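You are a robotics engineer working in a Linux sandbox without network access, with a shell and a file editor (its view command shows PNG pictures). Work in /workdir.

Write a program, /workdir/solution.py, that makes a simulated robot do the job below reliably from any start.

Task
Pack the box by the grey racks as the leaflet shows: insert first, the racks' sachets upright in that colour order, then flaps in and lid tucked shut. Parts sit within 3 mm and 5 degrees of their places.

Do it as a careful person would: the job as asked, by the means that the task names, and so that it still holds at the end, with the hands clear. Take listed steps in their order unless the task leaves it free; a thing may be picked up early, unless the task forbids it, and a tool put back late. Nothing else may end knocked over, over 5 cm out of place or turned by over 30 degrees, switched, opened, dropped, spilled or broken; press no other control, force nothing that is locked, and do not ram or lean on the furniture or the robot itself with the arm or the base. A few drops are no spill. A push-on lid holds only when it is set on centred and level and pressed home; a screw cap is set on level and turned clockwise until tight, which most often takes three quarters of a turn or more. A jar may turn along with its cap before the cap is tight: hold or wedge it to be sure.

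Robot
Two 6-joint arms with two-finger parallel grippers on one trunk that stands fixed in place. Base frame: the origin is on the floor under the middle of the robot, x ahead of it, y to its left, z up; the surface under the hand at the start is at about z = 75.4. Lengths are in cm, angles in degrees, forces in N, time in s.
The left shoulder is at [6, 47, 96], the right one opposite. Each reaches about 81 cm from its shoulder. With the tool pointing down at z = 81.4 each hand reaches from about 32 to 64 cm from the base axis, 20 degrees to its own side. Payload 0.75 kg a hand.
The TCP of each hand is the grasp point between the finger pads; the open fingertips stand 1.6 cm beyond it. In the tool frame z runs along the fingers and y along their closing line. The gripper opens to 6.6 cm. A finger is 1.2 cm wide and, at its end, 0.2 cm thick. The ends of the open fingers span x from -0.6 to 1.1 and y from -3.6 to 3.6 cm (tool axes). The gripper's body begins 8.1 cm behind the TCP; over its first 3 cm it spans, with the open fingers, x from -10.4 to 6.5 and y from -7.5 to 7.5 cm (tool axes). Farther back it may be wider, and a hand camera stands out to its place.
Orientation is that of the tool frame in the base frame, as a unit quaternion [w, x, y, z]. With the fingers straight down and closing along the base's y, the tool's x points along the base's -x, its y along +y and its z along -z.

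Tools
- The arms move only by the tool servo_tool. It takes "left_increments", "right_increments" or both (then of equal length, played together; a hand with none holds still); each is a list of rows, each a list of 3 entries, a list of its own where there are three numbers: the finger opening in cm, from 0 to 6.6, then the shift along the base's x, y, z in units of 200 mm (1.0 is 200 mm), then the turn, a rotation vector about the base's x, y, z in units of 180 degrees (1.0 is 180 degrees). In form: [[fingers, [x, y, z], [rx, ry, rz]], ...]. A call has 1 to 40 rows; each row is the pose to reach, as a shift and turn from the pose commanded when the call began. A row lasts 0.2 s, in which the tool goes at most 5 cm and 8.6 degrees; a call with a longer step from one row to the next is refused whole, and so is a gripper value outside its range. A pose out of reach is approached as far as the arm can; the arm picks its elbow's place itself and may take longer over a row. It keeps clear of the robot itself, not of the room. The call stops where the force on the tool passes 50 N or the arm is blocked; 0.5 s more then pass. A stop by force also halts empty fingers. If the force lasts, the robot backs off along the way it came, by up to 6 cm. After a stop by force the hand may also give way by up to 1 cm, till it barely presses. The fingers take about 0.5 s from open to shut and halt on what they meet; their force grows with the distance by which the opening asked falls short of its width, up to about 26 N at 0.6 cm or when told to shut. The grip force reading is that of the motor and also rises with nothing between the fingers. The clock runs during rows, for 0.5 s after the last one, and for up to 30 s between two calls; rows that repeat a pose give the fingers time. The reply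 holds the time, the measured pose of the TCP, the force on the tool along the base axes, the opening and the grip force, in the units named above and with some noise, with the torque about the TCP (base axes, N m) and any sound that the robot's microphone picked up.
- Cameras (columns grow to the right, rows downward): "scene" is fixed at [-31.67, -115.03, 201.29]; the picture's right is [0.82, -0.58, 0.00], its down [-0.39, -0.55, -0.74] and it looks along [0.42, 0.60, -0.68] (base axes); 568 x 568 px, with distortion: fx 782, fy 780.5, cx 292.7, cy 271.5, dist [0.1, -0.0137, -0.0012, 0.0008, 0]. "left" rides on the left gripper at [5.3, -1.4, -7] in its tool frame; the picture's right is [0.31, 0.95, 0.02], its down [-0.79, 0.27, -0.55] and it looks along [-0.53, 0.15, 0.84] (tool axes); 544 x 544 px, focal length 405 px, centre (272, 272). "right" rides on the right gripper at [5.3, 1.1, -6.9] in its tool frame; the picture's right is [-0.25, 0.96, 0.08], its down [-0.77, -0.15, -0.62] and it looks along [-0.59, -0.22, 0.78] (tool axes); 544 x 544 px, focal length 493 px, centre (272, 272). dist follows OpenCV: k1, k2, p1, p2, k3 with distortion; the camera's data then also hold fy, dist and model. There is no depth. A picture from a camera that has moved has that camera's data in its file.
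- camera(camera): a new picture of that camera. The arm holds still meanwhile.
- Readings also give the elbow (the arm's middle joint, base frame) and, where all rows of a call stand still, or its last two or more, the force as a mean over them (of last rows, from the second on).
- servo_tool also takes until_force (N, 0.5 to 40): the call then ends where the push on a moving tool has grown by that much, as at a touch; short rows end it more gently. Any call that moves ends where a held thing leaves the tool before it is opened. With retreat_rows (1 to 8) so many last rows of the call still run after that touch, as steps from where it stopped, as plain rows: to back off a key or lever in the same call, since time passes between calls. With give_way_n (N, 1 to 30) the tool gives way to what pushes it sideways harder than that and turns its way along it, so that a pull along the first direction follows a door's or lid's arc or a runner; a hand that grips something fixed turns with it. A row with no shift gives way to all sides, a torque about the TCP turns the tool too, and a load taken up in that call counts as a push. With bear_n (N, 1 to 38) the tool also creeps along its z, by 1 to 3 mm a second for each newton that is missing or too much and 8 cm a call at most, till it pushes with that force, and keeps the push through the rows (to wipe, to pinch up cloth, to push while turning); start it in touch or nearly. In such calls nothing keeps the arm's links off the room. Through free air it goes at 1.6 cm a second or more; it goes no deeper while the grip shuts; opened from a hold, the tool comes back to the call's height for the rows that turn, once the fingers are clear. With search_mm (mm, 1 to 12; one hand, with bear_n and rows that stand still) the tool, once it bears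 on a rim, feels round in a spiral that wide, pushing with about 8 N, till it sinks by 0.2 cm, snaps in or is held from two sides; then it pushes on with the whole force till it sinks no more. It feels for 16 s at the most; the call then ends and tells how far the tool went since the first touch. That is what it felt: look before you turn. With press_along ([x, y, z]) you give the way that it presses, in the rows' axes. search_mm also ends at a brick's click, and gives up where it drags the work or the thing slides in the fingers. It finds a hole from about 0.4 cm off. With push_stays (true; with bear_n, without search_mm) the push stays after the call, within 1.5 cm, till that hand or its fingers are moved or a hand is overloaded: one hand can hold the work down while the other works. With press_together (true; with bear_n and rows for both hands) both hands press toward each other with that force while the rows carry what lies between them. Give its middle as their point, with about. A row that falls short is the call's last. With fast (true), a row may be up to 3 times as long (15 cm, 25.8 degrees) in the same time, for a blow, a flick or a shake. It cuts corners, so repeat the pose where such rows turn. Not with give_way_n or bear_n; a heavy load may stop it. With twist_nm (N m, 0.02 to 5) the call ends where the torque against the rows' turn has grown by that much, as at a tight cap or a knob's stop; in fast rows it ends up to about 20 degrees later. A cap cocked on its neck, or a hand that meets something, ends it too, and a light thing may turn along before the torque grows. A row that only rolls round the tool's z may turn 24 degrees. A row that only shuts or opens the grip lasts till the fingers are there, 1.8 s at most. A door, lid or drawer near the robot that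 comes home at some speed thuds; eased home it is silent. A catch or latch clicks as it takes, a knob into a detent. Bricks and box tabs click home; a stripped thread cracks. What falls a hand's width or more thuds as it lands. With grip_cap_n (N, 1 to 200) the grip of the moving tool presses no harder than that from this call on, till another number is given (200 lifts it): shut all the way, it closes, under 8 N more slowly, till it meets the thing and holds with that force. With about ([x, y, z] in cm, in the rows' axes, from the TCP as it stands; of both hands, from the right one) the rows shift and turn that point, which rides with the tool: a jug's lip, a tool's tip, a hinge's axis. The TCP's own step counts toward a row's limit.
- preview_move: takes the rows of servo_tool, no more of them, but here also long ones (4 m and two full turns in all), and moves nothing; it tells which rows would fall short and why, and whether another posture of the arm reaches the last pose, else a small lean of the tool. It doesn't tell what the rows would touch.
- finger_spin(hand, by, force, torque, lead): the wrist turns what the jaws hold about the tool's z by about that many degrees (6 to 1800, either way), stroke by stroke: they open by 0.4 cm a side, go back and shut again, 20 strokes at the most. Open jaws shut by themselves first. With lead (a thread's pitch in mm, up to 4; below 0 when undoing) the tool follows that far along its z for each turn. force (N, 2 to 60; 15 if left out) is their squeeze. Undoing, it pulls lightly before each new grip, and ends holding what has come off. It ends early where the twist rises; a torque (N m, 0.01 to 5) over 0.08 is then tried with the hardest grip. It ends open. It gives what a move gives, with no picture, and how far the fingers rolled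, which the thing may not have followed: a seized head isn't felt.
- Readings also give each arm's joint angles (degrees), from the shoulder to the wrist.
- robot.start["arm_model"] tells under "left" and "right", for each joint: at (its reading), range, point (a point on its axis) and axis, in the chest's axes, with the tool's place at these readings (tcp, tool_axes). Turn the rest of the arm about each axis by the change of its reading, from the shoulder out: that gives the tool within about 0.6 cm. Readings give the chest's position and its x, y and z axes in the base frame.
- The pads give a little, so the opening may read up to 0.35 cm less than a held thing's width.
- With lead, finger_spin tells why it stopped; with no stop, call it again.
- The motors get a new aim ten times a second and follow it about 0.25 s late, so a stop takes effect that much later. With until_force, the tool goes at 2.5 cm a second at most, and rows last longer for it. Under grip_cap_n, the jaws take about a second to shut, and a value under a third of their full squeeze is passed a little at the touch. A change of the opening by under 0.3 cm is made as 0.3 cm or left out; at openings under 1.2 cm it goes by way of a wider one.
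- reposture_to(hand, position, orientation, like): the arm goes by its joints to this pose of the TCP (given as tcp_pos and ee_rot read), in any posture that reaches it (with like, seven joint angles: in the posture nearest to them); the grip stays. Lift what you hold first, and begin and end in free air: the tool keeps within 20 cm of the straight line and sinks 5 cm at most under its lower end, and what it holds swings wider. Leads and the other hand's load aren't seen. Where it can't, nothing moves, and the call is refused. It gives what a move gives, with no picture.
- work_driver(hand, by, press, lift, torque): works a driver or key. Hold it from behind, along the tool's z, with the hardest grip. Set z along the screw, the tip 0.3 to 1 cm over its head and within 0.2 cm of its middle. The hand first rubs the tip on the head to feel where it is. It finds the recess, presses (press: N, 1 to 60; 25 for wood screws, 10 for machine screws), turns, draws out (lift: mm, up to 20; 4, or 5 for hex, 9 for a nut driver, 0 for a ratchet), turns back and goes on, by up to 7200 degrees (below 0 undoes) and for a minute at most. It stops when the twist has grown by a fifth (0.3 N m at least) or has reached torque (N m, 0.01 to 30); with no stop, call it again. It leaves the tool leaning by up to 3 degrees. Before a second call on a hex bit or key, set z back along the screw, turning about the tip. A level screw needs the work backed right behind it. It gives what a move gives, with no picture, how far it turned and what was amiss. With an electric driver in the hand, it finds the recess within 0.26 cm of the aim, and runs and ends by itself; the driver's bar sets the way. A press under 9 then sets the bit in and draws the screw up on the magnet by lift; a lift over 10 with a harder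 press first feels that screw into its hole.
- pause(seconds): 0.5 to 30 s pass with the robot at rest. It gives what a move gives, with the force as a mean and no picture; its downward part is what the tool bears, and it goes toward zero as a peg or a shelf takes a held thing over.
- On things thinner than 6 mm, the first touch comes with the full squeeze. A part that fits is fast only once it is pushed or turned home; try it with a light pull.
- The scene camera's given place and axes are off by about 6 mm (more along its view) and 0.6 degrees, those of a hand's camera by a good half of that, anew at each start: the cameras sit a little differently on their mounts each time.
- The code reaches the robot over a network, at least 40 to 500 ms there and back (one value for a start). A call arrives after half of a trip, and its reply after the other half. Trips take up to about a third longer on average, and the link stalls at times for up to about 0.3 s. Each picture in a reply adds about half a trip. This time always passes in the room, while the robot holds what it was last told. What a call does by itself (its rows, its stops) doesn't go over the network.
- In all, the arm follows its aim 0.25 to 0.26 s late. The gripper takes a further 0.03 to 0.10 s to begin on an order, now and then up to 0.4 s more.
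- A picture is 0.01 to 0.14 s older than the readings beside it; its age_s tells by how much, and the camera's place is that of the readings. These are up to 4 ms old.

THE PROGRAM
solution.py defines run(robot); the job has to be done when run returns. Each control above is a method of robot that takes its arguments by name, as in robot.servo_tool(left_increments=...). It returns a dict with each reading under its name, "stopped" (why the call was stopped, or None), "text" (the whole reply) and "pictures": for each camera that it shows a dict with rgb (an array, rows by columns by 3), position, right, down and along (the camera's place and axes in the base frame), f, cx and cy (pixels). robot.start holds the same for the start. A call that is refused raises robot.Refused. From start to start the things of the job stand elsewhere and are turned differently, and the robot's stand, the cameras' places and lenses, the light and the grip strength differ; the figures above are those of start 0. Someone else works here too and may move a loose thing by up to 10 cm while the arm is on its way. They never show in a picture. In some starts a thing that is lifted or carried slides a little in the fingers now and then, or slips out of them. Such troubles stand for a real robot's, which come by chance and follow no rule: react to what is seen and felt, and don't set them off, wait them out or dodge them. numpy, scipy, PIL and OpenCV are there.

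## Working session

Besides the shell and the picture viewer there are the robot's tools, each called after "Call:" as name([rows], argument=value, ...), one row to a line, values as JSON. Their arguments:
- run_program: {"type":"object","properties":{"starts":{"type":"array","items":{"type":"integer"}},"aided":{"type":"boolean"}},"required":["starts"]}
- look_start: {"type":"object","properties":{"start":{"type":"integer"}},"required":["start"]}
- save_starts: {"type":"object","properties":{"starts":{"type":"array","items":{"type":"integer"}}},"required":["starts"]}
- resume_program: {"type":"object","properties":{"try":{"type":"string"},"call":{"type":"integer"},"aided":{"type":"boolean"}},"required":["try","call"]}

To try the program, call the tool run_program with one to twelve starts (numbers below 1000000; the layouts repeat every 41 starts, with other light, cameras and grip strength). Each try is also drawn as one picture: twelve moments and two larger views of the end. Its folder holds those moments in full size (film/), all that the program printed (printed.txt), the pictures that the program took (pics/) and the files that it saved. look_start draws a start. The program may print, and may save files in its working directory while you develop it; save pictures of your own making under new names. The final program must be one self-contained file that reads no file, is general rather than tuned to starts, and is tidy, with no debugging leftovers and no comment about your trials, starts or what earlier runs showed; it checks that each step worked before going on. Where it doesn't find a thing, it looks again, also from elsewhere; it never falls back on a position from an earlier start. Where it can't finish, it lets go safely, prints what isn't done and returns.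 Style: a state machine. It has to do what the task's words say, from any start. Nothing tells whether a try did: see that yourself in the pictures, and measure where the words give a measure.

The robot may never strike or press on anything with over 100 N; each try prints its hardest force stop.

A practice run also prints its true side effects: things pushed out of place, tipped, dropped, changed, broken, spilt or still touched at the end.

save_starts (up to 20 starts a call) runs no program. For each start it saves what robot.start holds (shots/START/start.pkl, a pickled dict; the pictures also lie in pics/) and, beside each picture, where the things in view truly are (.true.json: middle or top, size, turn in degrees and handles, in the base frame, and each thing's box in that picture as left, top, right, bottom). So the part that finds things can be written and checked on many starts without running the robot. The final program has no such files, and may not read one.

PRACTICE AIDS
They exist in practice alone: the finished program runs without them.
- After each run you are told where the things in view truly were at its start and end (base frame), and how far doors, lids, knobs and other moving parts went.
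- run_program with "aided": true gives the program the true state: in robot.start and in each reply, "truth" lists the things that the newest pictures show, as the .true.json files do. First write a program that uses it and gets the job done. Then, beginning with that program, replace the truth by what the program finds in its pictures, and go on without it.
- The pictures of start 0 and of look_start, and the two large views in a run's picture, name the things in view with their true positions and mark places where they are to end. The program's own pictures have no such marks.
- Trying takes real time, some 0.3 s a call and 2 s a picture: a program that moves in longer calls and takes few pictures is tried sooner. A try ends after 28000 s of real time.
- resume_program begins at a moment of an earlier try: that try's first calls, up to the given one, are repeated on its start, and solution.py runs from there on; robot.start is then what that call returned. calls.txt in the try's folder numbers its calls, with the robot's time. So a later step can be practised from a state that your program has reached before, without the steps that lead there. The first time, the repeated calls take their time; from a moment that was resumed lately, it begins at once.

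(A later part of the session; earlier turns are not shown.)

```bash
cd /workdir && ls && ls runs | tail -20 && wc -l src/*.py && cat dev/x_close.py
```

```text
dev
out
pics
runs
shots
solution.py
src
start0
042_start25
042_start5
043_start0
043_start10
044_start1
044_start12
044_start15
044_start2
044_start25
044_start3
044_start39
044_start5
045_start14
045_start18
045_start26
045_start34
045_start36
045_start4
045_start7
045_start8
   97 src/10_geom.py
  163 src/20_shapes.py
  324 src/30_vision.py
  307 src/40_arms.py
  208 src/50_plan.py
  293 src/60_scene.py
  537 src/70_job.py
 1929 total
def _next(self):
    if self.scene.shapes['box'] is EMPTY_BOX: self.scene.shapes['box'] = OPEN_BOX
    for s in self.scene.sachets: s.status = 'racked'
    return "check_flaps" if self.scene.lid == LID_OPEN else "check_lid"
Job.next_step = _next
```

```bash
cd /workdir && cat src/70_job.py
```

```text
# ---------------------------------------------------------------- the job

GRIP_CAP = 9
SACHET_BITE, SACHET_HOVER, SACHET_CARRY = 1.2, 8.6, 10.3
SACHET_LEAN, RELEASE_OPENING = 2.4, 0.9


class Job:
    """The state machine. Each state is a method that gives the name of the next one."""

    def __init__(self, robot):
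        self.rig = Rig(robot)
        self.world, self.scene = self.rig.world, Scene(self.rig)
        self.sachet = self.hand = self.grip = self.pitch = None

    def planner(self):
        scene = self.scene
        front = min(scene.where(rack)[0, 3] for rack in scene.racks.values()) - 4
        return Planner(self.rig.arms, self.world.scale, scene.leaflet_block(), scene.part_blocks(headroom=9), front)

    def insert_top(self):
        T = self.world.thing("insert")
        return pose((0, 0, wrap(yaw_of(T) + 25, 180) - 25), T[:3, 3] + (0, 0, RIB_TOP * self.world.scale))

    def seat(self, sachet):
        """The pose in which a sachet is to end."""
        insert = self.scene.insert_in_box
        return self.scene.in_box(shift(y=insert[1, 3]) @ box_seat(sachet.slot) @ rot_z(yaw_of(insert)))

    def packed(self):
        return [sachet for sachet in self.scene.sachets if sachet.status == "packed"]

    def held(self):
        return self.world.hand(self.hand) @ self.grip

    def take_up(self, hand, T, outline):
        self.hand, self.grip = hand, inv(self.world.hand(hand)) @ T
        self.scene.loads[hand] = placed(self.grip, outline)

    def let_go(self, opening):
        self.rig.grip(self.hand, opening)
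        self.grip, self.scene.loads[self.hand] = None, np.zeros((0, 4))

    def free_hands(self):
        return HANDS if self.grip is None else (OTHER[self.hand],)

    def sight_box(self, picture):
        before = self.scene.box
        if not self.scene.spot("box", picture, 12):
            raise Trouble("the box can't be seen")
        by, turn = gap(before, self.scene.box)
        if norm(by) > 2 or norm(turn) > 10:
            raise Trouble("the box has moved")

    def survey(self):
        scene = self.scene = Scene(self.rig)
        self.rig.go_both({hand: [shift(27, SIDE[hand] * 21, 106) @ pointing(0, -8)] for hand in HANDS}, opening=6.6)
        for hand in HANDS:
            scene.find_rack(hand)
        order = scene.read_leaflet()
        left, right = (scene.where(scene.racks[hand])[:3, 3] for hand in HANDS)
        first = scene.find("box", HANDS[::-1], (left + right) / 2 + (7, 0, 0))
        for hand in (first, OTHER[first]):
            scene.locate("box", hand, 26, -SIDE[hand] * 10, -8)
            scene.locate("box", hand, 27, -SIDE[hand] * 65, 22)
            scene.park(hand)
        scene.find("insert", ["left"], left + (14, 0, 0))
        scene.sachets = scene.find_sachets("left") + scene.find_sachets("right")
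        for sachet, colour in zip(scene.sachets, name_colours([sachet.hue for sachet in scene.sachets], 2)):
            sachet.colour = colour
        scene.sachets.sort(key=lambda sachet: order.index(sachet.colour))
        for slot, sachet in enumerate(scene.sachets):
            sachet.slot = slot
        note(order, [s.colour[0] + s.hand[0] for s in scene.sachets])  #D
        return "place_box"

    def place_box(self):
        """Slide the box to where both hands reach into it."""
        scene, scale = self.scene, self.world.scale
        moves = [(sachet.hand, scene.top_of(sachet), scaled(box_seat(sachet.slot), scale))
                 for sachet in scene.sachets if sachet.status != "packed"]
        if "insert" in scene.known:
            moves.append(("left", self.insert_top(), shift(z=RIB_TOP)))
        plan = self.planner().place_for(scene.box, moves, self.free_hands(), 6 if self.packed() else 1)
        if not plan:
            return "next_step"
        hand, route = plan
        note('  plan', hand, route[-1][:2, 3], float(yaw_of(route[-1])))  #D
        before = scene.box
        scene.park(OTHER[hand])
        if norm(gap(before, scene.locate("box", hand))[0]) > 1:
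            raise Trouble("the box has moved")
        scene.travel(hand, moved(wall_grip(scene.box, scale, hand), (0, 0, 6)), opening=6.6)
        self.sight_box(scene.look(hand))
        grips = [wall_grip(T, scale, hand) for T in [scene.box] + route]
        self.rig.move(hand, moved(grips[0], (0, 0, 4)), opening=3)
        self.rig.settle(hand, grips[0], (0.5, 0.35, 0.3))
        self.rig.grip(hand, 0, grip_cap_n=GRIP_CAP)
        self.rig.move(hand, *[moved(T, (0, 0, 0.3)) for T in grips], speed=6)
        self.rig.move(hand, grips[-1], speed=4)
        self.rig.grip(hand, 3)
        self.rig.move(hand, moved(grips[-1], (0, 0, 6)))
        self.world.put("box", route[-1], 1)
        if norm(gap(route[-1], scene.locate("box", hand))[0]) > 2:
            raise Trouble("the box didn't come along")
        scene.park(hand)
        return "next_step"

    def next_step(self):
        scene = self.scene
        if scene.insert_in_box is None:
            return "set_insert" if self.grip is not None else "take_insert" if "insert" in scene.known else "check_insert"
        self.sachet = next((sachet for sachet in scene.sachets if sachet.status != "packed"), None)
        if self.sachet:
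            return {"racked": "take_sachet", "held": "set_sachet", "lost": "check_sachet"}[self.sachet.status]
        return "check_flaps" if scene.lid == LID_OPEN else "check_lid"

    def take_insert(self):
        """Grip the insert across its five middle ribs, no deeper than lets the fingers open between them."""
        scene, world, scale = self.scene, self.world, self.world.scale
        scene.locate("insert", "left", 24, yaw_of(self.insert_top()))
        pitch, _ = self.planner().pitch_for("left", self.insert_top(), scene.in_box(shift(z=RIB_TOP)), scene.box)
        span = (4 * RIB_PITCH + 0.55) * scale
        bite = RIB_TOP - RIB_FLANK + finger_depth(0.52, pitch)
        scene.travel("left", tips_at(self.insert_top() @ shift(-2.5), 0, pitch, -2.5), opening=span + 0.35)
        if not world.measure("insert", scene.look("left"), INSERT, 0.65, (12, 8, 5, 3, 2)):
            raise Trouble("the insert isn't under the hand")
        top = self.insert_top() @ shift(0.25)
        self.rig.move("left", *[tips_at(top, 0, pitch, depth) for depth in (-3.7, -2.2)], speed=4.5, rest=0)
        self.rig.settle("left", tips_at(top, 0, pitch, -0.9), (0.25, 0.12, 0.3))
        self.rig.settle("left", tips_at(top, 0, pitch, bite), (0.3, 0.25, 0.12))
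        width = self.rig.grip("left", 0, grip_cap_n=GRIP_CAP)
        note('  width', float(width), float(span), 'pitch', pitch)  #D
        if abs(width - span) > 0.4:
            self.rig.grip("left", min(width + 0.3, 6.6))
            raise Trouble("the fingers missed the insert's ribs")
        self.take_up("left", self.insert_top() @ shift(z=-RIB_TOP * scale),
                     balls_at(lattice(np.linspace(-5, 5, 4), np.linspace(-6.8, 6.8, 5), 0)))
        scene.known.discard("insert")
        self.rig.lift("left", 10.5, speed=8)
        return "set_insert"

    def watch(self, hand, T, tool, headings=(82, 70, 58, 46, 35), pitches=(32, 22)):
        """Turn a hand's camera on the pose T from the box's side, clear of the other hand at the pose tool."""
        avoid = [block(shift(*ball[:3]), (0, 0, -8), (0, 0, 3), ball[3] + 1) for ball in placed(tool, BODY_BALLS)]
        views = [(distance, yaw_of(self.scene.box) - SIDE[hand] * heading, pitch)
                 for heading in headings for pitch in pitches for distance in (26, 30)]
        self.scene.face(hand, T[:3, 3], views, avoid)

    def set_insert(self):
        scene, world = self.scene, self.world

        def holding(height, back=0.0):
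            return scene.in_box(shift(back, 0, height)) @ inv(self.grip)

        self.watch("right", scene.in_box(shift(z=7.5)), holding(7.5))
        self.sight_box(scene.look("right"))
        scene.travel("left", holding(11))
        for height in (9.4, 7.7):
            self.rig.settle("left", holding(height), (0.3, 0.3, 0.4))
            for hand, doubt in (("left", spread(0.2, 0.15, 0.2, 1, 3, 1)), ("right", spread(0.15, 0.05, 0.15, 0.5, 1, 0.5))):
                picture = scene.look(hand)
                fit = fit_shape(picture, INSERT, world.view(picture, self.held()), doubt, (6, 4, 3, 2, 1.5))
                note('  held', hand, float(fit.support), fit.change); mark(picture, fit.pose, INSERT)  #D
                scene.spot("box", picture.without(apply(fit.pose, INSERT.points)))
                if fit.support > 0.6:
                    self.grip = inv(world.hand("left")) @ world.unview(picture, fit.pose)
                elif hand == "left":
                    raise Trouble("the insert isn't in the hand")
            compare(self, 'insert', self.held() @ shift(z=1.35))  #D
        self.rig.move("left", holding(8.8, 0.12), speed=6, rest=0)
        self.rig.settle("left", holding(7.2, 0.12), (0.1, 0.08, 0.3))
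        self.rig.move("left", holding(5.7, 0.12), holding(4), holding(2.2), speed=4.5, rest=0)
        self.rig.settle("left", holding(0.6), (0.13, 0.3, 0.3))
        self.let_go(self.rig.arms["left"].width + 0.3)
        self.rig.lift("left", 1.2, speed=4.5, rest=0)
        if self.rig.grip("left", 6.6) < 6.45:
            note('  WEDGED')  #D
            self.rig.grip("left", self.rig.arms["left"].width - 0.3)
        self.rig.lift("left", 8)
        return "check_insert"

    def check_insert(self):
        scene, world = self.scene, self.world
        scene.shapes["box"] = OPEN_BOX
        scene.face("left", scene.in_box(shift(z=4))[:3, 3],
                   [(distance, yaw_of(scene.box), pitch) for pitch in (-15, -8, 0, 8, 16) for distance in (24, 21, 19)])
        picture = scene.look("left")
        world.loosen("box", 0.2)
        self.sight_box(picture)
        floor = world.view(picture, scene.in_box(shift(z=BOX_FLOOR)))
        fit = fit_shape(picture, RIBS, floor, spread(0.15, 0.15, 0.1, 0.5, 0.5, 1), (4, 3, 2, 1.2))
        note('  insert in box', float(fit.support), fit.change); mark(picture, fit.pose, RIBS)  #D
        compare(self, 'insert', world.unview(picture, fit.pose) @ shift(z=1.35))  #D
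        if fit.support < 0.6:
            raise Trouble("the insert doesn't lie in the box")
        scene.insert_in_box = nudged(np.eye(4), fit.change * [1, 1, 0, 0, 0, 1])
        return "next_step"

    def sight_sachet(self, sachet, views, spans, least):
        scene, hand = self.scene, sachet.hand
        top = scene.top_of(sachet)
        scene.face(hand, top[:3, 3] - (0, 0, 1), [(d, yaw_of(top) + heading, p) for d, heading, p in views])
        picture = scene.look(hand)
        T, quality = search_sachet(picture, sachet.hue, self.world.view(picture, top), spans)
        note('  sight', float(quality), difference(self.world.view(picture, top), T)); mark(picture, T)  #D
        if quality < least:
            scene.find_in_rack(sachet)
            raise Trouble(f"a {sachet.colour} sachet isn't where it was")
        sachet.sighting = Sighting(hand, picture.joints, T)

    def take_sachet(self):
        scene, world, sachet, hand = self.scene, self.world, self.sachet, self.sachet.hand
        self.pitch, _ = self.planner().pitch_for(hand, scene.top_of(sachet), self.seat(sachet), scene.box)
        if norm(gap(world.hand(OTHER[hand]), scene.box)[0][:2]) < 14:
            scene.park(OTHER[hand])
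        slants = [(d, SIDE[hand] * heading, 8) for heading in (-55, -40, 55) for d in (22, 26)]
        self.sight_sachet(sachet, slants, (2.4, 1.5, 0, 0, 0, 8), 0.3)
        self.sight_sachet(sachet, itertools.product((17, 21, 25), [-SIDE[hand] * 15], (5, 15)), (0, 0.9, 0, 0, 0, 4), 0.15)
        top = scene.top_of(sachet)
        scene.travel(hand, tips_at(top, 0, self.pitch, -2.5), opening=2)
        self.rig.move(hand, tips_at(top, 0, self.pitch, -0.6), speed=5, rest=0)
        self.pinch_sachet(hand, top, SACHET_BITE)
        return self.draw_out(hand, top)

    def pinch_sachet(self, hand, top, bite):
        self.rig.settle(hand, tips_at(top, 0, self.pitch, bite), (0.4, 0.25, 0.15))
        width = self.rig.grip(hand, 0, grip_cap_n=GRIP_CAP)
        note('  pitch', self.pitch, 'width', float(width))  #D
        if not self.rig.arms[hand].squeezes or width > 0.7:
            self.rig.grip(hand, width + RELEASE_OPENING)
            raise Trouble(f"the fingers missed a {self.sachet.colour} sachet")

    def draw_out(self, hand, top):
        self.sachet.status = "held"
        self.take_up(hand, top, balls_at(lattice(np.linspace(-4.7, 4.7, 5), 0, [0, -3, -6]), 0.2))
        self.grip[1, 3] = 0
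        self.rig.lift(hand, 3, speed=5, rest=0)
        self.rig.lift(hand, self.seat(self.sachet)[2, 3] + SACHET_CARRY - self.held()[2, 3], speed=12, rest=0)
        return "set_sachet"

    def box_in(self, picture):
        """The box's pose as this one picture shows it."""
        self.sight_box(picture)
        return fit_shape(picture, OPEN_BOX, self.world.view(picture, self.scene.box), spread(0.1, 0.1, 0.08, 0.25, 0.25, 0.3),
                         (3, 2, 1.2)).pose

    def sight_held(self, cov):
        """See with the other hand where the sachet hangs over the box. Takes and gives the doubt about that."""
        scene, world, hue, picture = self.scene, self.world, self.sachet.hue, self.rig.look(OTHER[self.hand])
        T, quality = search_sachet(picture, hue, world.view(picture, self.held()), (2, 0, 1.2, 0, 12, 0))
        if quality < 0.15:
            raise Trouble(f"the {self.sachet.colour} sachet can't be seen in the hand")
        before = scene.box
        over_box = inv(before) @ self.held()
        expected = self.box_in(scene.past_other_hand(picture).without(apply(T, SACHET_BODY))) @ scaled(over_box, 1 / world.scale)
        slip = difference(expected, T) * [1, 0, 1, 0, 1, 0]
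        cov = cov + spread(*difference(before, scene.box)) + spread(*slip) * (norm(slip / [1, 1, 1, 9, 9, 9]) > 0.8)
        fit = fit_sachet(picture, hue, expected, cov + spread(0.03, 0.03, 0.03, 0.2, 0.2, 0.2), T)
        note('  held', float(quality), float(fit.support), fit.change); mark(picture, fit.pose, SACHET)  #D
        self.grip = inv(world.hand(self.hand)) @ scene.box @ nudged(over_box, fit.change)
        hang(self)  #D
        return fit.cov

    def lean(self):
        """A sachet is set down leaning on the rib away from the others, as it would else topple farther."""
        return -SACHET_LEAN if self.sachet.slot == 9 else SACHET_LEAN

    def holding(self, height):
        """The tool pose that holds the sachet this far above its seat."""
        tall = SACHET_HEIGHT * self.world.scale
        return self.seat(self.sachet) @ shift(z=height - tall) @ rot_x(self.lean()) @ shift(z=tall) @ inv(self.grip)

    def set_sachet(self):
        """Measure the sachet over its slot from two sides, and lower it as far as the fingers have room."""
        hand, other = self.hand, OTHER[self.hand]
        middle = self.seat(self.sachet) @ shift(z=SACHET_HOVER - 5.5)
        self.watch(other, middle, self.holding(SACHET_HOVER), (48, 55, 40, 62), (27, 35))
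        self.scene.travel(hand, self.holding(SACHET_CARRY), speed=12)
        self.rig.settle(hand, self.holding(SACHET_HOVER), (0.6, 0.6, 0.5))
        about_pinch = np.eye(6)
        about_pinch[1, 3] = -np.radians(SACHET_BITE)
        cov = self.sight_held(about_pinch @ spread(0.4, 0.2, 0.3, 5, 3, 5) @ about_pinch.T)
        self.watch(other, middle, self.holding(SACHET_HOVER))
        self.sight_held(cov)
        self.rig.move(hand, self.holding(SACHET_HOVER - 1.8), self.holding(4.6), speed=5, rest=0)
        self.rig.settle(hand, self.holding(3.1), (0.25, 0.12, 0.3))
        hang(self)  #D
        self.rig.settle(hand, self.holding(0.05 + self.finger_lift(self.holding(0))), (0.11, 0.08, 0.17))
        trace(self, 'low')  #D
        return "release_sachet"

    def finger_lift(self, tool):
        """How much higher than at this pose the opened fingers must stay to clear neighbours, walls and flaps."""
        slot, taken, lifts = self.sachet.slot, [sachet.slot for sachet in self.packed()], [0.0]
        T = inv(self.seat(self.sachet)) @ tool
        for side in (1, -1):
            _, ys, zs = apply(T, (FINGER_BACK + (0, RELEASE_OPENING / 2, 0)) * (1, side, 1)).T / self.world.scale
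            wall = BOX_Y - 0.12 - 4.5 * RIB_PITCH - side * self.scene.insert_in_box[1, 3]
            limits = [(RIB_PITCH + (0.1 if side * self.lean() > 0 else 0.3), 0)] * (slot - side in taken)
            limits += [(wall, 0.35), (wall + 1.3, 2.55)] * (slot - side not in range(10))
            lifts += [z - np.interp(y, side * ys, zs) for y, z in limits]
        return max(lifts)

    def release_sachet(self):
        """Let go, then shut the fingers just above the seat: they take the sachet again if it hasn't sunk in."""
        hand, tool = self.hand, self.world.hand(self.hand)
        rise = self.seat(self.sachet)[2, 3] + SACHET_BITE - apply(tool, FINGERTIPS)[2]
        raised = moved(self.held(), (0, 0, rise))
        self.let_go(RELEASE_OPENING)
        self.sachet.status = "lost"
        self.rig.lift(hand, rise, speed=6, rest=0)
        self.rig.grip(hand, 0)
        trace(self, 'test')  #D
        if self.rig.arms[hand].squeezes:
            return self.draw_out(hand, raised)
        self.rig.lift(hand, 4, opening=1.8, rest=0)
        return "check_sachet"

    def look_into_box(self, heading, pitches):
        """A close picture of the sachets' tops, and the box's pose in it."""
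        scene = self.scene
        views = [(distance, yaw_of(scene.box) + heading, pitch) for pitch in pitches for distance in (18, 20, 16)]
        scene.face(self.hand, self.seat(self.sachet)[:3, 3], views)
        picture = scene.look(self.hand)
        return picture, self.box_in(picture)

    def sight_ribs(self, picture, box):
        """Follow the insert, which has a little play in the box."""
        scene = self.scene
        bodies = [apply(box @ box_seat(slot), SACHET_BODY) for slot in range(self.sachet.slot + 1)]
        fit = fit_shape(picture.without(*bodies), RIBS, box @ scene.insert_in_box @ shift(z=BOX_FLOOR),
                        spread(0.08, 0.12, 0.02, 0.1, 0.1, 0.5), (4, 3, 2, 1.2))
        note('  ribs', float(fit.support), fit.count, fit.change)  #D
        if fit.support > 0.7:
            scene.insert_in_box = nudged(scene.insert_in_box, fit.change * [1, 1, 0, 0, 0, 1])

    def check_sachet(self):
        """Measure from above and from the side where the sachet's top edge has come to rest."""
        scene, sachet = self.scene, self.sachet
        self.world.loosen("box", 0.1)
        picture, box = self.look_into_box(0, (-15, -5, 5, 15, 25))
        self.sight_ribs(picture, box)
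        seat = scaled(inv(scene.box) @ self.seat(sachet), 1 / self.world.scale)
        across, edge = top_edge(picture, sachet.hue, box @ seat)
        mark(picture, box @ seat @ shift(y=across), _TOP)  #D
        picture, box = self.look_into_box(-90 * SIDE[self.hand], (0, 8, 16, 24, 32))
        T, border = search_sachet(picture, sachet.hue, box @ seat @ shift(y=across), (0, 0, 0.5, 0, 2, 0))
        along_slot, ends = side_edges(picture, sachet.hue, T)
        sachet.offset = along_slot * (ends > 0.13), across
        mark(picture, T @ shift(along_slot)); top_note(self, sachet, edge, border, ends)  #D
        if edge < 0.15 or border < 0.15:
            return "seek_sachet"
        if abs(across) > 0.58 or (abs(sachet.offset[0]) > 0.36 and sachet.retaken < 1):
            return "retake_sachet"
        sachet.status = "packed"
        return "next_step"

    def retake_sachet(self):
        """Take a sachet that stands wrongly in the box by its top edge."""
        scene, sachet, hand = self.scene, self.sachet, self.hand
        sachet.retaken += 1
        top = self.seat(sachet) @ shift(*sachet.offset)
        self.pitch, _ = self.planner().pitch_for(hand, top, top, scene.box)
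        scene.travel(hand, tips_at(top, 0, self.pitch, -5), opening=RELEASE_OPENING)
        self.rig.move(hand, tips_at(top, 0, self.pitch, -2.6), speed=5)
        self.rig.settle(hand, tips_at(top, 0, self.pitch, -1.0), (0.3, 0.12, 0.3))
        self.pinch_sachet(hand, top, SACHET_BITE - min(self.finger_lift(tips_at(top, 0, self.pitch, SACHET_BITE)), 0.6))
        return self.draw_out(hand, top)

    def seek_sachet(self):
        if not self.scene.find_in_rack(self.sachet):
            raise Trouble(f"a {self.sachet.colour} sachet is neither in its slot nor in its rack")
        self.sachet.status = "racked"
        return "next_step"

    def push(self, hand, *poses, speed=2.5, **how):
        """Move in touch with the box, going on where the robot takes a card that springs away for a lost load."""
        for _ in range(4):
            if not self.rig.go(hand, *poses, speed=speed, touching=True, **how):
                tell(self, hand)  #D
                return
            here = self.world.hand(hand)
            poses = poses[np.argmin([norm(gap(here, T)[0]) for T in poses]):]
        raise Trouble(f"the {hand} hand can't get on")

    def open_flaps(self, picture):
        """The hands on whose sides a flap still stands up."""
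        box = self.world.view(picture, self.scene.box)
        support = {hand: max(edge_support(picture, Shape(flap_parts(SIDE[hand], angle)[0], step=0.2), box)
                             for angle in range(100, 130, 3)) for hand in HANDS}
        note('  flaps', np.array(list(support.values())))  #D
        return [hand for hand in HANDS if support[hand] > 0.45]

    def check_flaps(self):
        scene = self.scene
        scene.park("right")
        scene.locate("box", "left", 26, yaw_of(scene.box), 0)
        sachets(self)  #D
        return "fold_flaps" if scene.shapes["box"] is OPEN_BOX or self.open_flaps(scene.look("left")) else "lower_lid"

    def fold_flaps(self):
        """Fold both flaps at once, so that the box isn't pushed aside."""
        scene = self.scene
        closing = Closing(scene.box, self.world.scale)
        for hand in HANDS:
            self.rig.grip(hand, 0)
            scene.travel(hand, closing.flap(hand, 10, 11), closing.flap_sweep(hand)[0])
        scene.shapes["box"] = BOX_AND_LID
        self.rig.go_both({hand: closing.flap_sweep(hand)[1:] for hand in HANDS}, speed=2.5, touching=True)
        tell(self, 'left'); tell(self, 'right')  #D
        for hand in HANDS:
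            self.push(hand, closing.flap(hand, 5.7, 9), closing.flap(hand, 9, 13), speed=6)
        return "check_flaps"

    def lower_lid(self):
        """Draw the lid forward while both flaps are held in, then crease its hinge."""
        scene, closing = self.scene, Closing(self.scene.box, self.world.scale)
        scene.travel("left", moved(closing.hook(127, y=12), (0, 0, 3)), opening=6.6)
        self.rig.grip("right", 0)
        scene.travel("right", closing.flap("right", 7.5, 11))
        self.push("right", *closing.flap_sweep("right")[1:])
        scene.shapes["box"], scene.lid = BOX_BODY, 70
        self.push("left", closing.hook(127), closing.hook(100), closing.hook(82, 6.5), closing.drawing(6.6, 27, 8.6), speed=6)
        self.push("left", closing.drawing(6.6, 27))
        for opening, lean in ((5.8, 33), (5.0, 36)):
            self.push("left", closing.drawing(opening, lean), opening=opening)
        self.push("right", closing.flap("right", 5.7, 7.5), closing.flap("right", 10, 8.5), closing.over_lid(11, 14), speed=6)
        self.push("left", closing.drawing(4, 35), opening=4)
        self.push("right", closing.over_lid(5, 14), closing.over_lid(5, 12.3), speed=6)
        self.push("left", closing.drawing(4, 35, 7.3), closing.drawing(4, 35, 8, 10), speed=4)
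        self.push("left", closing.drawing(4, 5, 14, 17), speed=16)
        self.push("right", closing.over_lid(5, 7.7), speed=4)
        self.push("right", closing.over_lid(5, 14), speed=6)
        scene.lid = 30
        return "check_lid"

    def check_lid(self):
        scene, world = self.scene, self.world
        views = [(distance, yaw_of(scene.box) + heading, 15) for heading in (30, 15, 0) for distance in (24, 27, 30)]
        scene.face("right", scene.in_box(shift(-2, 0, 5))[:3, 3], views)
        picture = scene.look("right")
        world.loosen("box", 0.4)
        scene.spot("box", picture, 12)
        angles = np.r_[0:50, 50:130:3]
        support = [edge_support(picture, Shape(lid_parts(angle, TUCK_OPEN)[0][:3]), world.view(picture, scene.box))
                   for angle in angles]
        scene.lid = angles[np.argmax(support)]
        note('  lid', scene.lid, float(max(support)), np.array(support[:8])); self.open_flaps(picture); sachets(self)  #D
        return "lower_lid" if scene.lid > 50 else "tuck_lid" if scene.lid > 9 else "press_lid" if scene.lid > 2 else "finish"

    def tuck_lid(self):
        """With a backstop behind the box, crease the tuck flap by its edge, then lead it in by its face."""
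        scene, closing = self.scene, Closing(self.scene.box, self.world.scale)
        yaw, high, low = self.planner().backstop_yaw(scene.box), min(scene.lid, 22), np.clip(scene.lid - 1, 13, 15)

        def work(*stages, **how):
            self.push("right", *(closing.on_lid(*stage) for stage in stages), opening=stages[-1][3], **how)

        scene.travel("right", closing.on_lid(scene.lid + 10, 12.8, 2.5, 6.3, 23, 5), opening=6.3)
        self.rig.grip("left", 0)
        scene.travel("left", closing.backstop(yaw, 2, 6, 5))
        self.rig.move("left", closing.backstop(yaw, 1.8, 0, 1.5), speed=8)
        self.rig.settle("left", closing.backstop(yaw, 1.6), (0.6, 0.4, 0.25))
        self.push("left", closing.backstop(yaw, -0.1))
        work((scene.lid + 5, 12.8, 2.5, 6.3, 23, 2), (high, 12.6, 2.5, 6.3, 23), speed=4)
        for radius in (10.5, 9.8, 9.3, 8.9):
            work((high, radius, 2.5, 6.3, 28))
        work((high, 11.5, 2.5, 6.3, 28), (high, 11.8, 0, 6.3, 20), speed=4)
        work((high, 11.8, 0, 3, 20), rest=4)
        scene.look('right'); scene.look('left')  #D
        work((low, 11.6, 1.03, 3, 20))
        for radius in (10.2, 9.8, 9.4):
            work((low, radius, 1.03, 3, 20))
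        scene.look('right')  #D
        work((10, 9.4, 1.03, 3, 20))
        work((5.5, 9.4, 1.03, 3, 20))
        work((5.5, 10.5, 0.9, 3, 18))
        work((5.5, 10.6, -0.2, 3, -4))
        work((-3, 10.6, -0.5, 3, -10))
        work((10, 10.6, -3, 3, 10, 3), speed=6)
        self.push("left", closing.backstop(yaw, 1.5), closing.backstop(yaw, 2, 10, 5), speed=6)
        return "check_lid"

    def press_lid(self):
        closing = Closing(self.scene.box, self.world.scale)
        self.scene.travel("right", closing.on_lid(0, 9.3, -5, 2, 0), opening=2)
        self.push("right", closing.on_lid(0, 9.3, -2, 2, 0), closing.on_lid(0, 9.3, 0.9, 2, 0))
        self.push("right", closing.on_lid(0, 9.3, -5, 2, 0), speed=6)
        return "check_lid"

    def finish(self):
        for hand in HANDS:
            self.scene.park(hand)
        print("The box is packed and shut.")
        return "done"

    def recover(self):
        """Get the hands clear, and find out what they still hold and where the box stands."""
        scene, world = self.scene, self.world
        if not scene.sachets:
            return "survey"
        if self.grip is not None and not self.rig.arms[self.hand].squeezes:
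            self.let_go(self.rig.arms[self.hand].width)
            if self.sachet:
                self.sachet.status = "lost"
        for hand in HANDS:
            if hand in self.free_hands() and self.rig.arms[hand].squeezes:
                self.rig.grip(hand, min(self.rig.arms[hand].width + 1.5, 6.6))
            self.rig.go(hand, moved(world.hand(hand), (0, 0, max(world.table + 16 - world.hand(hand)[2, 3], 0))), speed=6)
        hand = max(self.free_hands(), key=lambda hand: SIDE[hand] * scene.box[1, 3])
        scene.park(OTHER[hand])
        world.loosen("box", 0.3)
        scene.locate("box", hand)
        return "place_box" if scene.shapes["box"] in (EMPTY_BOX, OPEN_BOX) else "next_step"

    def run(self, state="survey"):
        visits = Counter()
        while state != "done":
            snapshot(self, state)  #D
            visits[state, self.sachet] += 1
            if visits[state, self.sachet] > 3 and state not in ("next_step", "check_lid", "check_flaps", "check_sachet", "place_box"):
                print("giving up in", state)
                break
            try:
                state = getattr(self, state)()
            except (Trouble, self.rig.robot.Refused) as trouble:
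                print(f"{state}: {trouble}")
                note('TROUBLE', trouble)  #D
                state = "recover"
        snapshot(self, state)  #D


def run(robot):
    Job(robot).run()
```

```bash
cd /workdir && cat src/50_plan.py; cat dev/rec.py
```

```text
# ---------------------------------------------------------------- keeping clear
# What moves is a set of balls (x, y, z, radius); what stands is a list of rounded blocks.

FINGER_BALLS = np.array([[0.27, 0.2, 1.2, 0.5], [0.1, 0.5, 0, 0.9], [0, 0.9, -1.8, 1.5], [0, 1.5, -4.5, 2.2]])
BODY_BALLS = np.array([[0, 5.5, -9.5, 2.4], [0, -5.5, -9.5, 2.4], [0, 2, -9.3, 2.8], [0, -2, -9.3, 2.8],
                       [5.8, 0, -8.2, 2.9], [0, 0, -13.5, 4], [0, 0, -19, 4.5], [-5, 0, -12, 2.8], [-8.2, 0, -10.8, 3.1]])
PITCHES = (20, 25, 30, 35, 40, 45, 50)


def block(T, low, high, radius=0.0):
    return inv(T @ shift(*np.add(low, high) / 2)), np.subtract(high, low) / 2, radius


def placed(T, balls):
    return np.column_stack([apply(T, balls[:, :3]), balls[:, 3]])


def balls_at(points, radius=0.0):
    return np.insert(points, 3, radius, axis=1)


def hand_balls(opening):
    fingers = FINGER_BALLS + [0, opening / 2, 0, 0]
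    return np.vstack([BODY_BALLS, fingers, fingers * [1, -1, 1, 1]])


def clearance(balls, blocks):
    """The least distance from the balls to the blocks; leading axes of balls stand for separate cases."""
    least = np.full(balls.shape[:-2], np.inf)
    for to_block, half, radius in blocks:
        out = np.abs(apply(to_block, balls[..., :3])) - half
        distance = norm(np.maximum(out, 0)) + np.minimum(out.max(-1), 0) - radius
        least = np.minimum(least, (distance - balls[..., 3]).min(-1))
    return least


def lack(value, wanted):
    return np.maximum(wanted - value, 0) ** 2


def scaled(T, scale):
    return moved(T, (scale - 1) * T[:3, 3])


def tips_at(T, yaw, pitch, depth=0.0):
    """The tool pose that puts the middle of the fingertips this far below T's origin."""
    return T @ shift(z=-depth) @ pointing(yaw, pitch) @ shift(*-FINGERTIPS)


def finger_depth(thickness, pitch):
    """How deep the middle of the fingertips lies below the level at which a finger has grown so thick."""
    return (thickness - 0.23) / 0.43 * np.cos(np.radians(pitch + 11.5)) - 0.49 * np.sin(np.radians(pitch))


def between(A, B, step=1.5):
    by, turn = gap(A, B)
    count = int(max(norm(by) / step, norm(turn) / (5 * step))) + 1
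    return [moved(A, part * by, part * turn) for part in np.arange(1, count + 1) / count]


def along(poses, step=1.5):
    return [T for A, B in zip(poses, poses[1:]) for T in between(A, B, step)]


def lid_block(box, scale, angle=LID_OPEN):
    return block(box @ scaled(lid_pose(angle), scale), scale * np.array([-11.8, -7, -0.8]), scale * np.array([0, 7, 0.1]))


def box_balls(scale):
    rim = np.vstack([lattice([-BOX_X, BOX_X], np.linspace(-7, 7, 7), 2), lattice(np.linspace(-4, 4.5, 5), [-7, 7], 2),
                     lattice(np.linspace(-4, 4.5, 5), [-8.2, 8.2], 8.7)])
    lid = apply(lid_pose(LID_OPEN), lattice([-4, -7, -10.2], np.linspace(-7, 7, 5), 0))
    return balls_at(scale * np.vstack([rim, lid]))


def wall_grip(box, scale, hand):
    """The tool pose that pinches the box's front wall."""
    return tips_at(box @ shift(-5.15 * scale, SIDE[hand], BOX_Z * scale), -90 * SIDE[hand], 20, 2.0)


class Closing:
    """The tool poses for closing a box. Places are nominal and in the box's axes."""

    RIGHT_TURN = rot_x(25) @ pointing(-15, 35)

    def __init__(self, box, scale):
        self.box, self.scale = box, scale
        self.line = np.clip(3 - box[1, 3], -1, 3)    # along which the two hands work against each other

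    def touch(self, place, turn, point):
        """The tool pose with this turn that puts a point of the tool at the place."""
        return self.box @ shift(*self.scale * np.array(place)) @ turn @ inv(shift(*point))

    def straddle(self, hand, place, opening, lean, pitch):
        """One finger behind the other, the near one at the place, the hand leaning toward the robot."""
        turn = rot_y(-lean) @ pointing(-90 * SIDE[hand], pitch)
        return self.touch(place, turn, (0.76, -SIDE[hand] * opening / 2, 1.6))

    def flap(self, hand, y, z):
        """Shut fingertips by the flap on the hand's own side."""
        if hand == "left":
            return self.straddle(hand, (-2.6, y + np.clip(z - 7.1, 0, 0.7), z), 0, 15, 30)
        return self.touch((-3, -y, z), self.RIGHT_TURN, (0.76, 0, 1.6))

    def flap_sweep(self, hand):
        return [self.flap(hand, y, z) for y, z in ((9.8, 7.9), (7.2, 8.0), (6.3, 7.8), (5.8, 7.2), (5.7, 6.4))]

    def hook(self, angle, radius=7.0, y=6.9):
        """The open left hand, its far finger behind the side edge of the lid at this angle."""
        turn = pointing(-90 - np.clip(yaw_of(self.box) - 5, 0, 20), 42)
        return self.touch(apply(lid_pose(angle), [-radius, y, 0]), turn, (0, 3.3, -1))

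    def drawing(self, opening, lean, z=6.7, y=5.8):
        """The left hand's near finger on its flap and the far one behind the lid."""
        return self.straddle("left", (-1.4, y, z), opening, lean, 20)

    def over_lid(self, y, z):
        return self.touch((-1.5, -y, z), self.RIGHT_TURN, FINGERTIPS)

    def on_lid(self, angle, radius, below, opening, lean, aside=0.0):
        """The right hand astride the tuck flap's crease, its near finger so far below the lid at this angle."""
        place = apply(lid_pose(angle), [-radius, self.line - 1.2 - aside, -below])
        return self.straddle("right", place, opening, lean - angle, 38)

    def backstop(self, yaw, behind, aside=0.0, above=0.0):
        """The left hand's shut fingers, their flank by the lid's hinge."""
        return self.touch(LID_HINGE + (behind, self.line + aside, above), pointing(yaw, 40), (1.1, -0.95, -0.05))

    def extremes(self):
        return {"left": [self.hook(127), self.backstop(-95, 2)],
                "right": [self.flap("right", 10, 11), self.on_lid(22, 12.5, -3, 6.3, 23), self.on_lid(0, 10, 0, 3, 0)]}


class Planner:
    """Chooses where the box should stand, how it gets there and how steeply each part is held."""

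    def __init__(self, arms, scale, leaflet, standing, front):
        self.arms, self.scale, self.leaflet, self.front = arms, scale, leaflet, front
        self.standing = standing + [leaflet]

    def strain(self, hand, poses, blocks):
        """How badly these tool poses lack reach or room."""
        reach = min(self.arms[hand].slack_in_reach(T) for T in poses)
        room = clearance(np.vstack([placed(T, BODY_BALLS) for T in poses]), blocks)
        return 3 * lack(reach, 2.5) + 100 * lack(reach, 0.8) + 2 * lack(room, 2.0)

    def pitch_for(self, hand, source, target, box):
        """The best pitch for taking a part from source to target, and its cost."""
        blocks = [self.leaflet, lid_block(box, self.scale)]
        costs = [self.strain(hand, [tips_at(T, 0, pitch, depth) for T in (source, target) for depth in (1, -9)], blocks)
                 + ((pitch - 20) / 18) ** 2 for pitch in PITCHES]
        return PITCHES[np.argmin(costs)], min(costs)

    def backstop_yaw(self, box):
        """The more the fingers come from behind, the less the box can wedge them upward."""
        closing, best = Closing(box, self.scale), min(-108, -90 - yaw_of(box))
        return min(np.arange(best, -65, 4), key=lambda yaw: ((yaw - best) / 40) ** 2
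                   + self.strain("left", [closing.backstop(yaw, 4)], [self.leaflet]))

    def slide(self, box, goal, hands):
        """The hand and the poses by which the box is best slid to the goal, and the cost."""
        by, turn = gap(box, goal)
        outline, options = box_balls(self.scale), []
        wanted = min(1.5, clearance(placed(box, outline), self.standing))
        for x, y, part in itertools.product((0.5, 0, 1), (0.5, 0, 1), (0.5, 0, 1)):
            route = [box, moved(box, by * [x, y, 0], part * turn), goal]
            way = along(route, 2)
            room = clearance(np.array([placed(T, outline) for T in way]), self.standing).min()
            options.append((3 * lack(room, wanted) + 0.02 * len(way), route, way))
            if room >= wanted:
                break
        cost, route, way = min(options, key=lambda option: option[0])
        strain, _, hand = min((self.strain(hand, [wall_grip(T, self.scale, hand) for T in [box @ shift(z=5)] + way],
                                           [self.leaflet]), -SIDE[hand] * box[1, 3], hand) for hand in hands)
        return hand, route[1:], cost + strain

    def work_cost(self, box, moves):
        """How awkward the job is with the box here; moves lists (hand, source, target in the box)."""
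        costs = [self.pitch_for(hand, source, box @ target, box)[1] for hand, source, target in moves]
        closing = sum(self.strain(hand, poses, [self.leaflet]) for hand, poses in Closing(box, self.scale).extremes().items())
        return max(costs, default=0) + 0.1 * sum(costs) + 0.5 * closing

    def standing_cost(self, outlines):
        return (2 * lack(clearance(outlines, self.standing), 1.8) + 0.2 * lack(clearance(outlines, [self.leaflet]), 4)
                + 0.5 * lack(outlines[..., 0].min(-1), self.front))

    def place_for(self, box, moves, hands, gain):
        """The hand and the route that bring the box to a good place, or None if that doesn't gain so much."""
        spots, rough = lattice(np.arange(28, 58), np.arange(-16, 25), box[2, 3]), []
        for yaw in range(-60, 76, 5):
            cost = self.standing_cost(placed(rot_z(yaw), box_balls(self.scale)) + balls_at(spots)[:, None])
            cost += (yaw / 35) ** 2 + 0.03 * norm(spots - box[:3, 3])
            slacks = [self.arms[hand].span - norm(spots - self.arms[hand].shoulder + apply(
                tips_at(rot_z(yaw) @ target, 0, 35, -9), self.arms[hand].wrist)) for hand, _, target in moves]
            guess = cost + 0.4 * lack(np.min(slacks, axis=0, initial=9), 4.5)
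            rough += [(guess[i], cost[i], pose((0, 0, yaw), spots[i])) for i in np.argsort(guess)[[0, 1, 3, 6, 10, 16, 25]]]
        least = self.standing_cost(placed(box, box_balls(self.scale))) + (yaw_of(box) / 35) ** 2
        least, best = least + self.work_cost(box, moves) - gain, None
        for _, cost, goal in sorted(rough, key=lambda item: item[0])[:70]:
            if cost < least:
                cost += self.work_cost(goal, moves)
            if cost < least:
                hand, route, more = self.slide(box, goal, hands)
                if cost + more < least:
                    least, best = cost + more, (hand, route)
        return best


# ---- development recorder
import pickle as _pickle, traceback as _tb, time as _time
class _Rec:
    def __init__(s, robot):
        s._r = robot; s.start = robot.start; s.Refused = robot.Refused; s.log = [('start', {}, robot.start)]; s.lines = []; s.t = 0
    def __getattr__(s, name):
        def call(**kw):
            try: r = getattr(s._r, name)(**kw)
            except s.Refused as e:
                s.log.append((name, kw, {'refused': str(e)})); note('REFUSED', e); raise
            s.log.append((name, kw, r)); s.t = r.get('time_s', s.t)
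            if r.get('stopped'): note('STOPPED', r['stopped'])
            odd = [l for l in r.get('text', '').split('\n') if not l.startswith(('left_', 'right_', 'time_s', 'chest', 'taken', 'left joints', 'right joints', 'truth'))]
            if odd: note('TEXT', *odd)
            return r
        return call
_REC = None
def note(*a):
    with np.printoptions(precision=2, suppress=True, linewidth=200):
        _REC.lines.append('[%d %.0fs] ' % (len(_REC.log) - 1, _REC.t) + ' '.join('%.2f' % x if isinstance(x, float) else str(x) for x in a))
def true_things(name, r=None):
    r = r or next(r for _, _, r in _REC.log[::-1] if r.get('truth'))
    return [t for t in r.get('truth', []) if t['name'].endswith(name)]
_measure = World.measure
def _m(self, name, picture, *a, **k):
    f = _measure(self, name, picture, *a, **k)
    note('  measure', name, picture.hand, *((float(f.support), f.count, f.change) if f else ('FAIL',)), '->', self.x[self.part[name]], 'z', float(self.table), 'k %.3f' % self.scale)
    if f: mark(picture, f.pose, a[0])
    return f
World.measure = _m
import io as _io, base64 as _b64, zlib as _zl
_c = [[x, 0, z] for x, z in ((-SACHET_X, 0), (SACHET_X, 0), (SACHET_X, -5.9), (-SACHET_X, -5.9))]
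_SACH = Shape([[_c[i], _c[(i + 1) % 4]] for i in range(4)], step=.3)
def mark(picture, T, shape=_SACH):
    r = next(r for _, k, r in _REC.log[::-1] if k.get('camera') == picture.hand)
    r.setdefault('marks', []).append(picture.outline(shape, T)[1])
def compare(job, name, T):
    rs = [r for _, _, r in _REC.log[::-1] if r.get('truth')]
    if not rs: return
    b = next(t for r in rs for t in true_things('variety box', r)); k = b['size'][0] / 14
    B = pose((0, 0, b['yaw'] + 90), b['centre']) @ shift(z=-3.3 * k)
    mine = apply(inv(job.scene.box), T[:3, 3]); c = [apply(inv(B), t['centre']) for t in true_things(name, rs[0])]
    note('  CMP', name, 'mine', mine, 'true-mine', min(c, key=lambda c: norm(c - mine)) - mine if c else None)
def _last(name):
    return next((t for _, _, r in _REC.log[::-1] if r.get('truth') for t in true_things(name, r)), None)
def _true_box():
    b = _last('variety box')
    if b: k = b['size'][0] / 14; return pose((0, 0, b['yaw'] + 90), b['centre']) @ shift(z=-3.3 * k), k, b
def _true_sachets():
    B, k, b = _true_box(); out = {}; iy = apply(inv(B), _last('insert')['centre'])[1]
    for t in true_things('sachet'):
        c = apply(inv(B), t['corners']); m = apply(inv(B), t['centre']); i = int(round(4.5 - m[1] / RIB_PITCH / k))
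        if 0 <= i < 10 and abs(m[0]) < 2 and m[2] >= out.get(i, [0] * 3)[2]:
            out[i] = m[0], m[1] - iy - (4.5 - i) * RIB_PITCH * k, m[2], np.degrees(np.arctan(np.linalg.lstsq(np.c_[c[:, [2, 0]], np.ones(4)], c[:, 1], rcond=None)[0][0])) if np.abs(c[:, 2] - m[2]).min() > 2.3 else np.nan
    return out
def sachets(job):
    if _true_box(): note('  SACHETS', ' '.join('%d(%.2f %.2f %.0f)' % (i, s[0], s[1], s[3]) for i, s in sorted(_true_sachets().items())), 'ins', apply(inv(_true_box()[0]), _last('insert')['centre']))
def trace(job, tag):
    if not _true_box(): return
    b = _true_box()[2]; s = job.sachet; T = _true_sachets()
    if job.grip is not None: job._g = job.grip
    note('  TRACE', tag, 'ctl', difference(job.seat(s), job.world.hand(job.hand) @ job._g)[:3], 'roll %.0f' % np.degrees(job.world.hand(job.hand)[2, 1]), 'true', np.array(T.get(s.slot, ())), 'prev', np.array(T.get(s.slot - 1, [0] * 4))[[1, 3]], b['centre'], b['yaw'], b['tilt'])
def hang(job):
    if not _true_box(): return
    B, k, _ = _true_box(); M = inv(job.scene.box) @ job.held()
    a = min((apply(inv(B @ M), t['corners'] + [t['centre']]) for t in true_things('sachet')), key=lambda a: norm(a[4] + [0, 0, 3]))
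    note('  HANG', a[4] + [0, 0, 2.95 * k], 'bot', a[a[:, 2] < -4.4, 1], 'top', a[a[:, 2] > -1.4, 1])
_TOP = Shape([[_c[0], _c[1]]], step=1.2)
def top_note(job, s, *q):
    t = _true_sachets().get(s.slot, [np.nan] * 4) if _true_box() else [np.nan] * 4
    note('  TOP', s.slot, np.array(s.offset), 'q', np.array(q), 'true', np.array(t), 'ins', job.scene.insert_in_box[:2, 3])
def tell(job, hand):
    if not _true_box(): return
    B, k, b = _true_box(); w = job.rig.arms[hand].width / 2; now = lambda n: (_last(n) or {}).get('now')
    note('  TELL', hand[0], apply(inv(B) @ job.world.hand(hand), [.76, -SIDE[hand] * w, 1.6]) / k, 'lid', now('lid'), 'b', 100 - now('tuck flap'), 'flaps', now('left dust flap'), now('right dust flap'), b['centre'], b['yaw'], b['tilt'], _REC.log[-1][2].get('heard') or '', 'L', apply(inv(B) @ job.world.hand('left'), [1.1, -.95, -.05])[::2] / k, 'w', 2 * w, 'F', _REC.log[-1][2]['right_wrist_force'][::2], _REC.log[-1][2]['left_wrist_force'][0])
def _safe(f):
    def g(*a, **k):
        try: f(*a, **k)
        except Exception as e: _REC.lines.append('[0 0s] DEVERR %s %r' % (f.__name__, e))
    return g
for _n in 'note mark compare sachets trace hang top_note tell'.split(): globals()[_n] = _safe(globals()[_n])
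class _P(_pickle.Pickler):
    def persistent_id(s, o):
        if o is _REC: return '_REC'
        if isinstance(o, type) and globals().get(o.__name__) is o and o is not Rotation: return o.__name__
class _U(_pickle.Unpickler):
    def persistent_load(s, n): return globals()[n]
_SNAPS = {}
def snapshot(job, state):
    f = _io.BytesIO(); _P(f).dump(job); _SNAPS[len(_REC.log) - 1] = (state, f.getvalue())
    if state != 'next_step': note('==', state, *([job.sachet.slot, job.sachet.hand] if job.sachet else []))
_RESUME = None
def _resume(robot):
    job = _U(_io.BytesIO(_zl.decompress(_b64.b64decode(_RESUME[1])))).load(); job.run(_RESUME[0])
_run = _resume if _RESUME else run
def run(robot):
    global _REC
    _REC = _Rec(robot); t0 = _time.time(); c0 = _time.process_time()
    try: _run(_REC)
    except BaseException:
        note(_tb.format_exc()); print(_tb.format_exc()[-300:])
    finally:
        note('real', _time.time() - t0, 'cpu', _time.process_time() - c0)
        if not getattr(robot, 'replay', False) is True:
            _pickle.dump(_REC.log, open('log.pkl', 'wb')); _pickle.dump(_SNAPS, open('snaps.pkl', 'wb')); open('notes.txt', 'w').write('\n'.join(_REC.lines) + '\n')
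```

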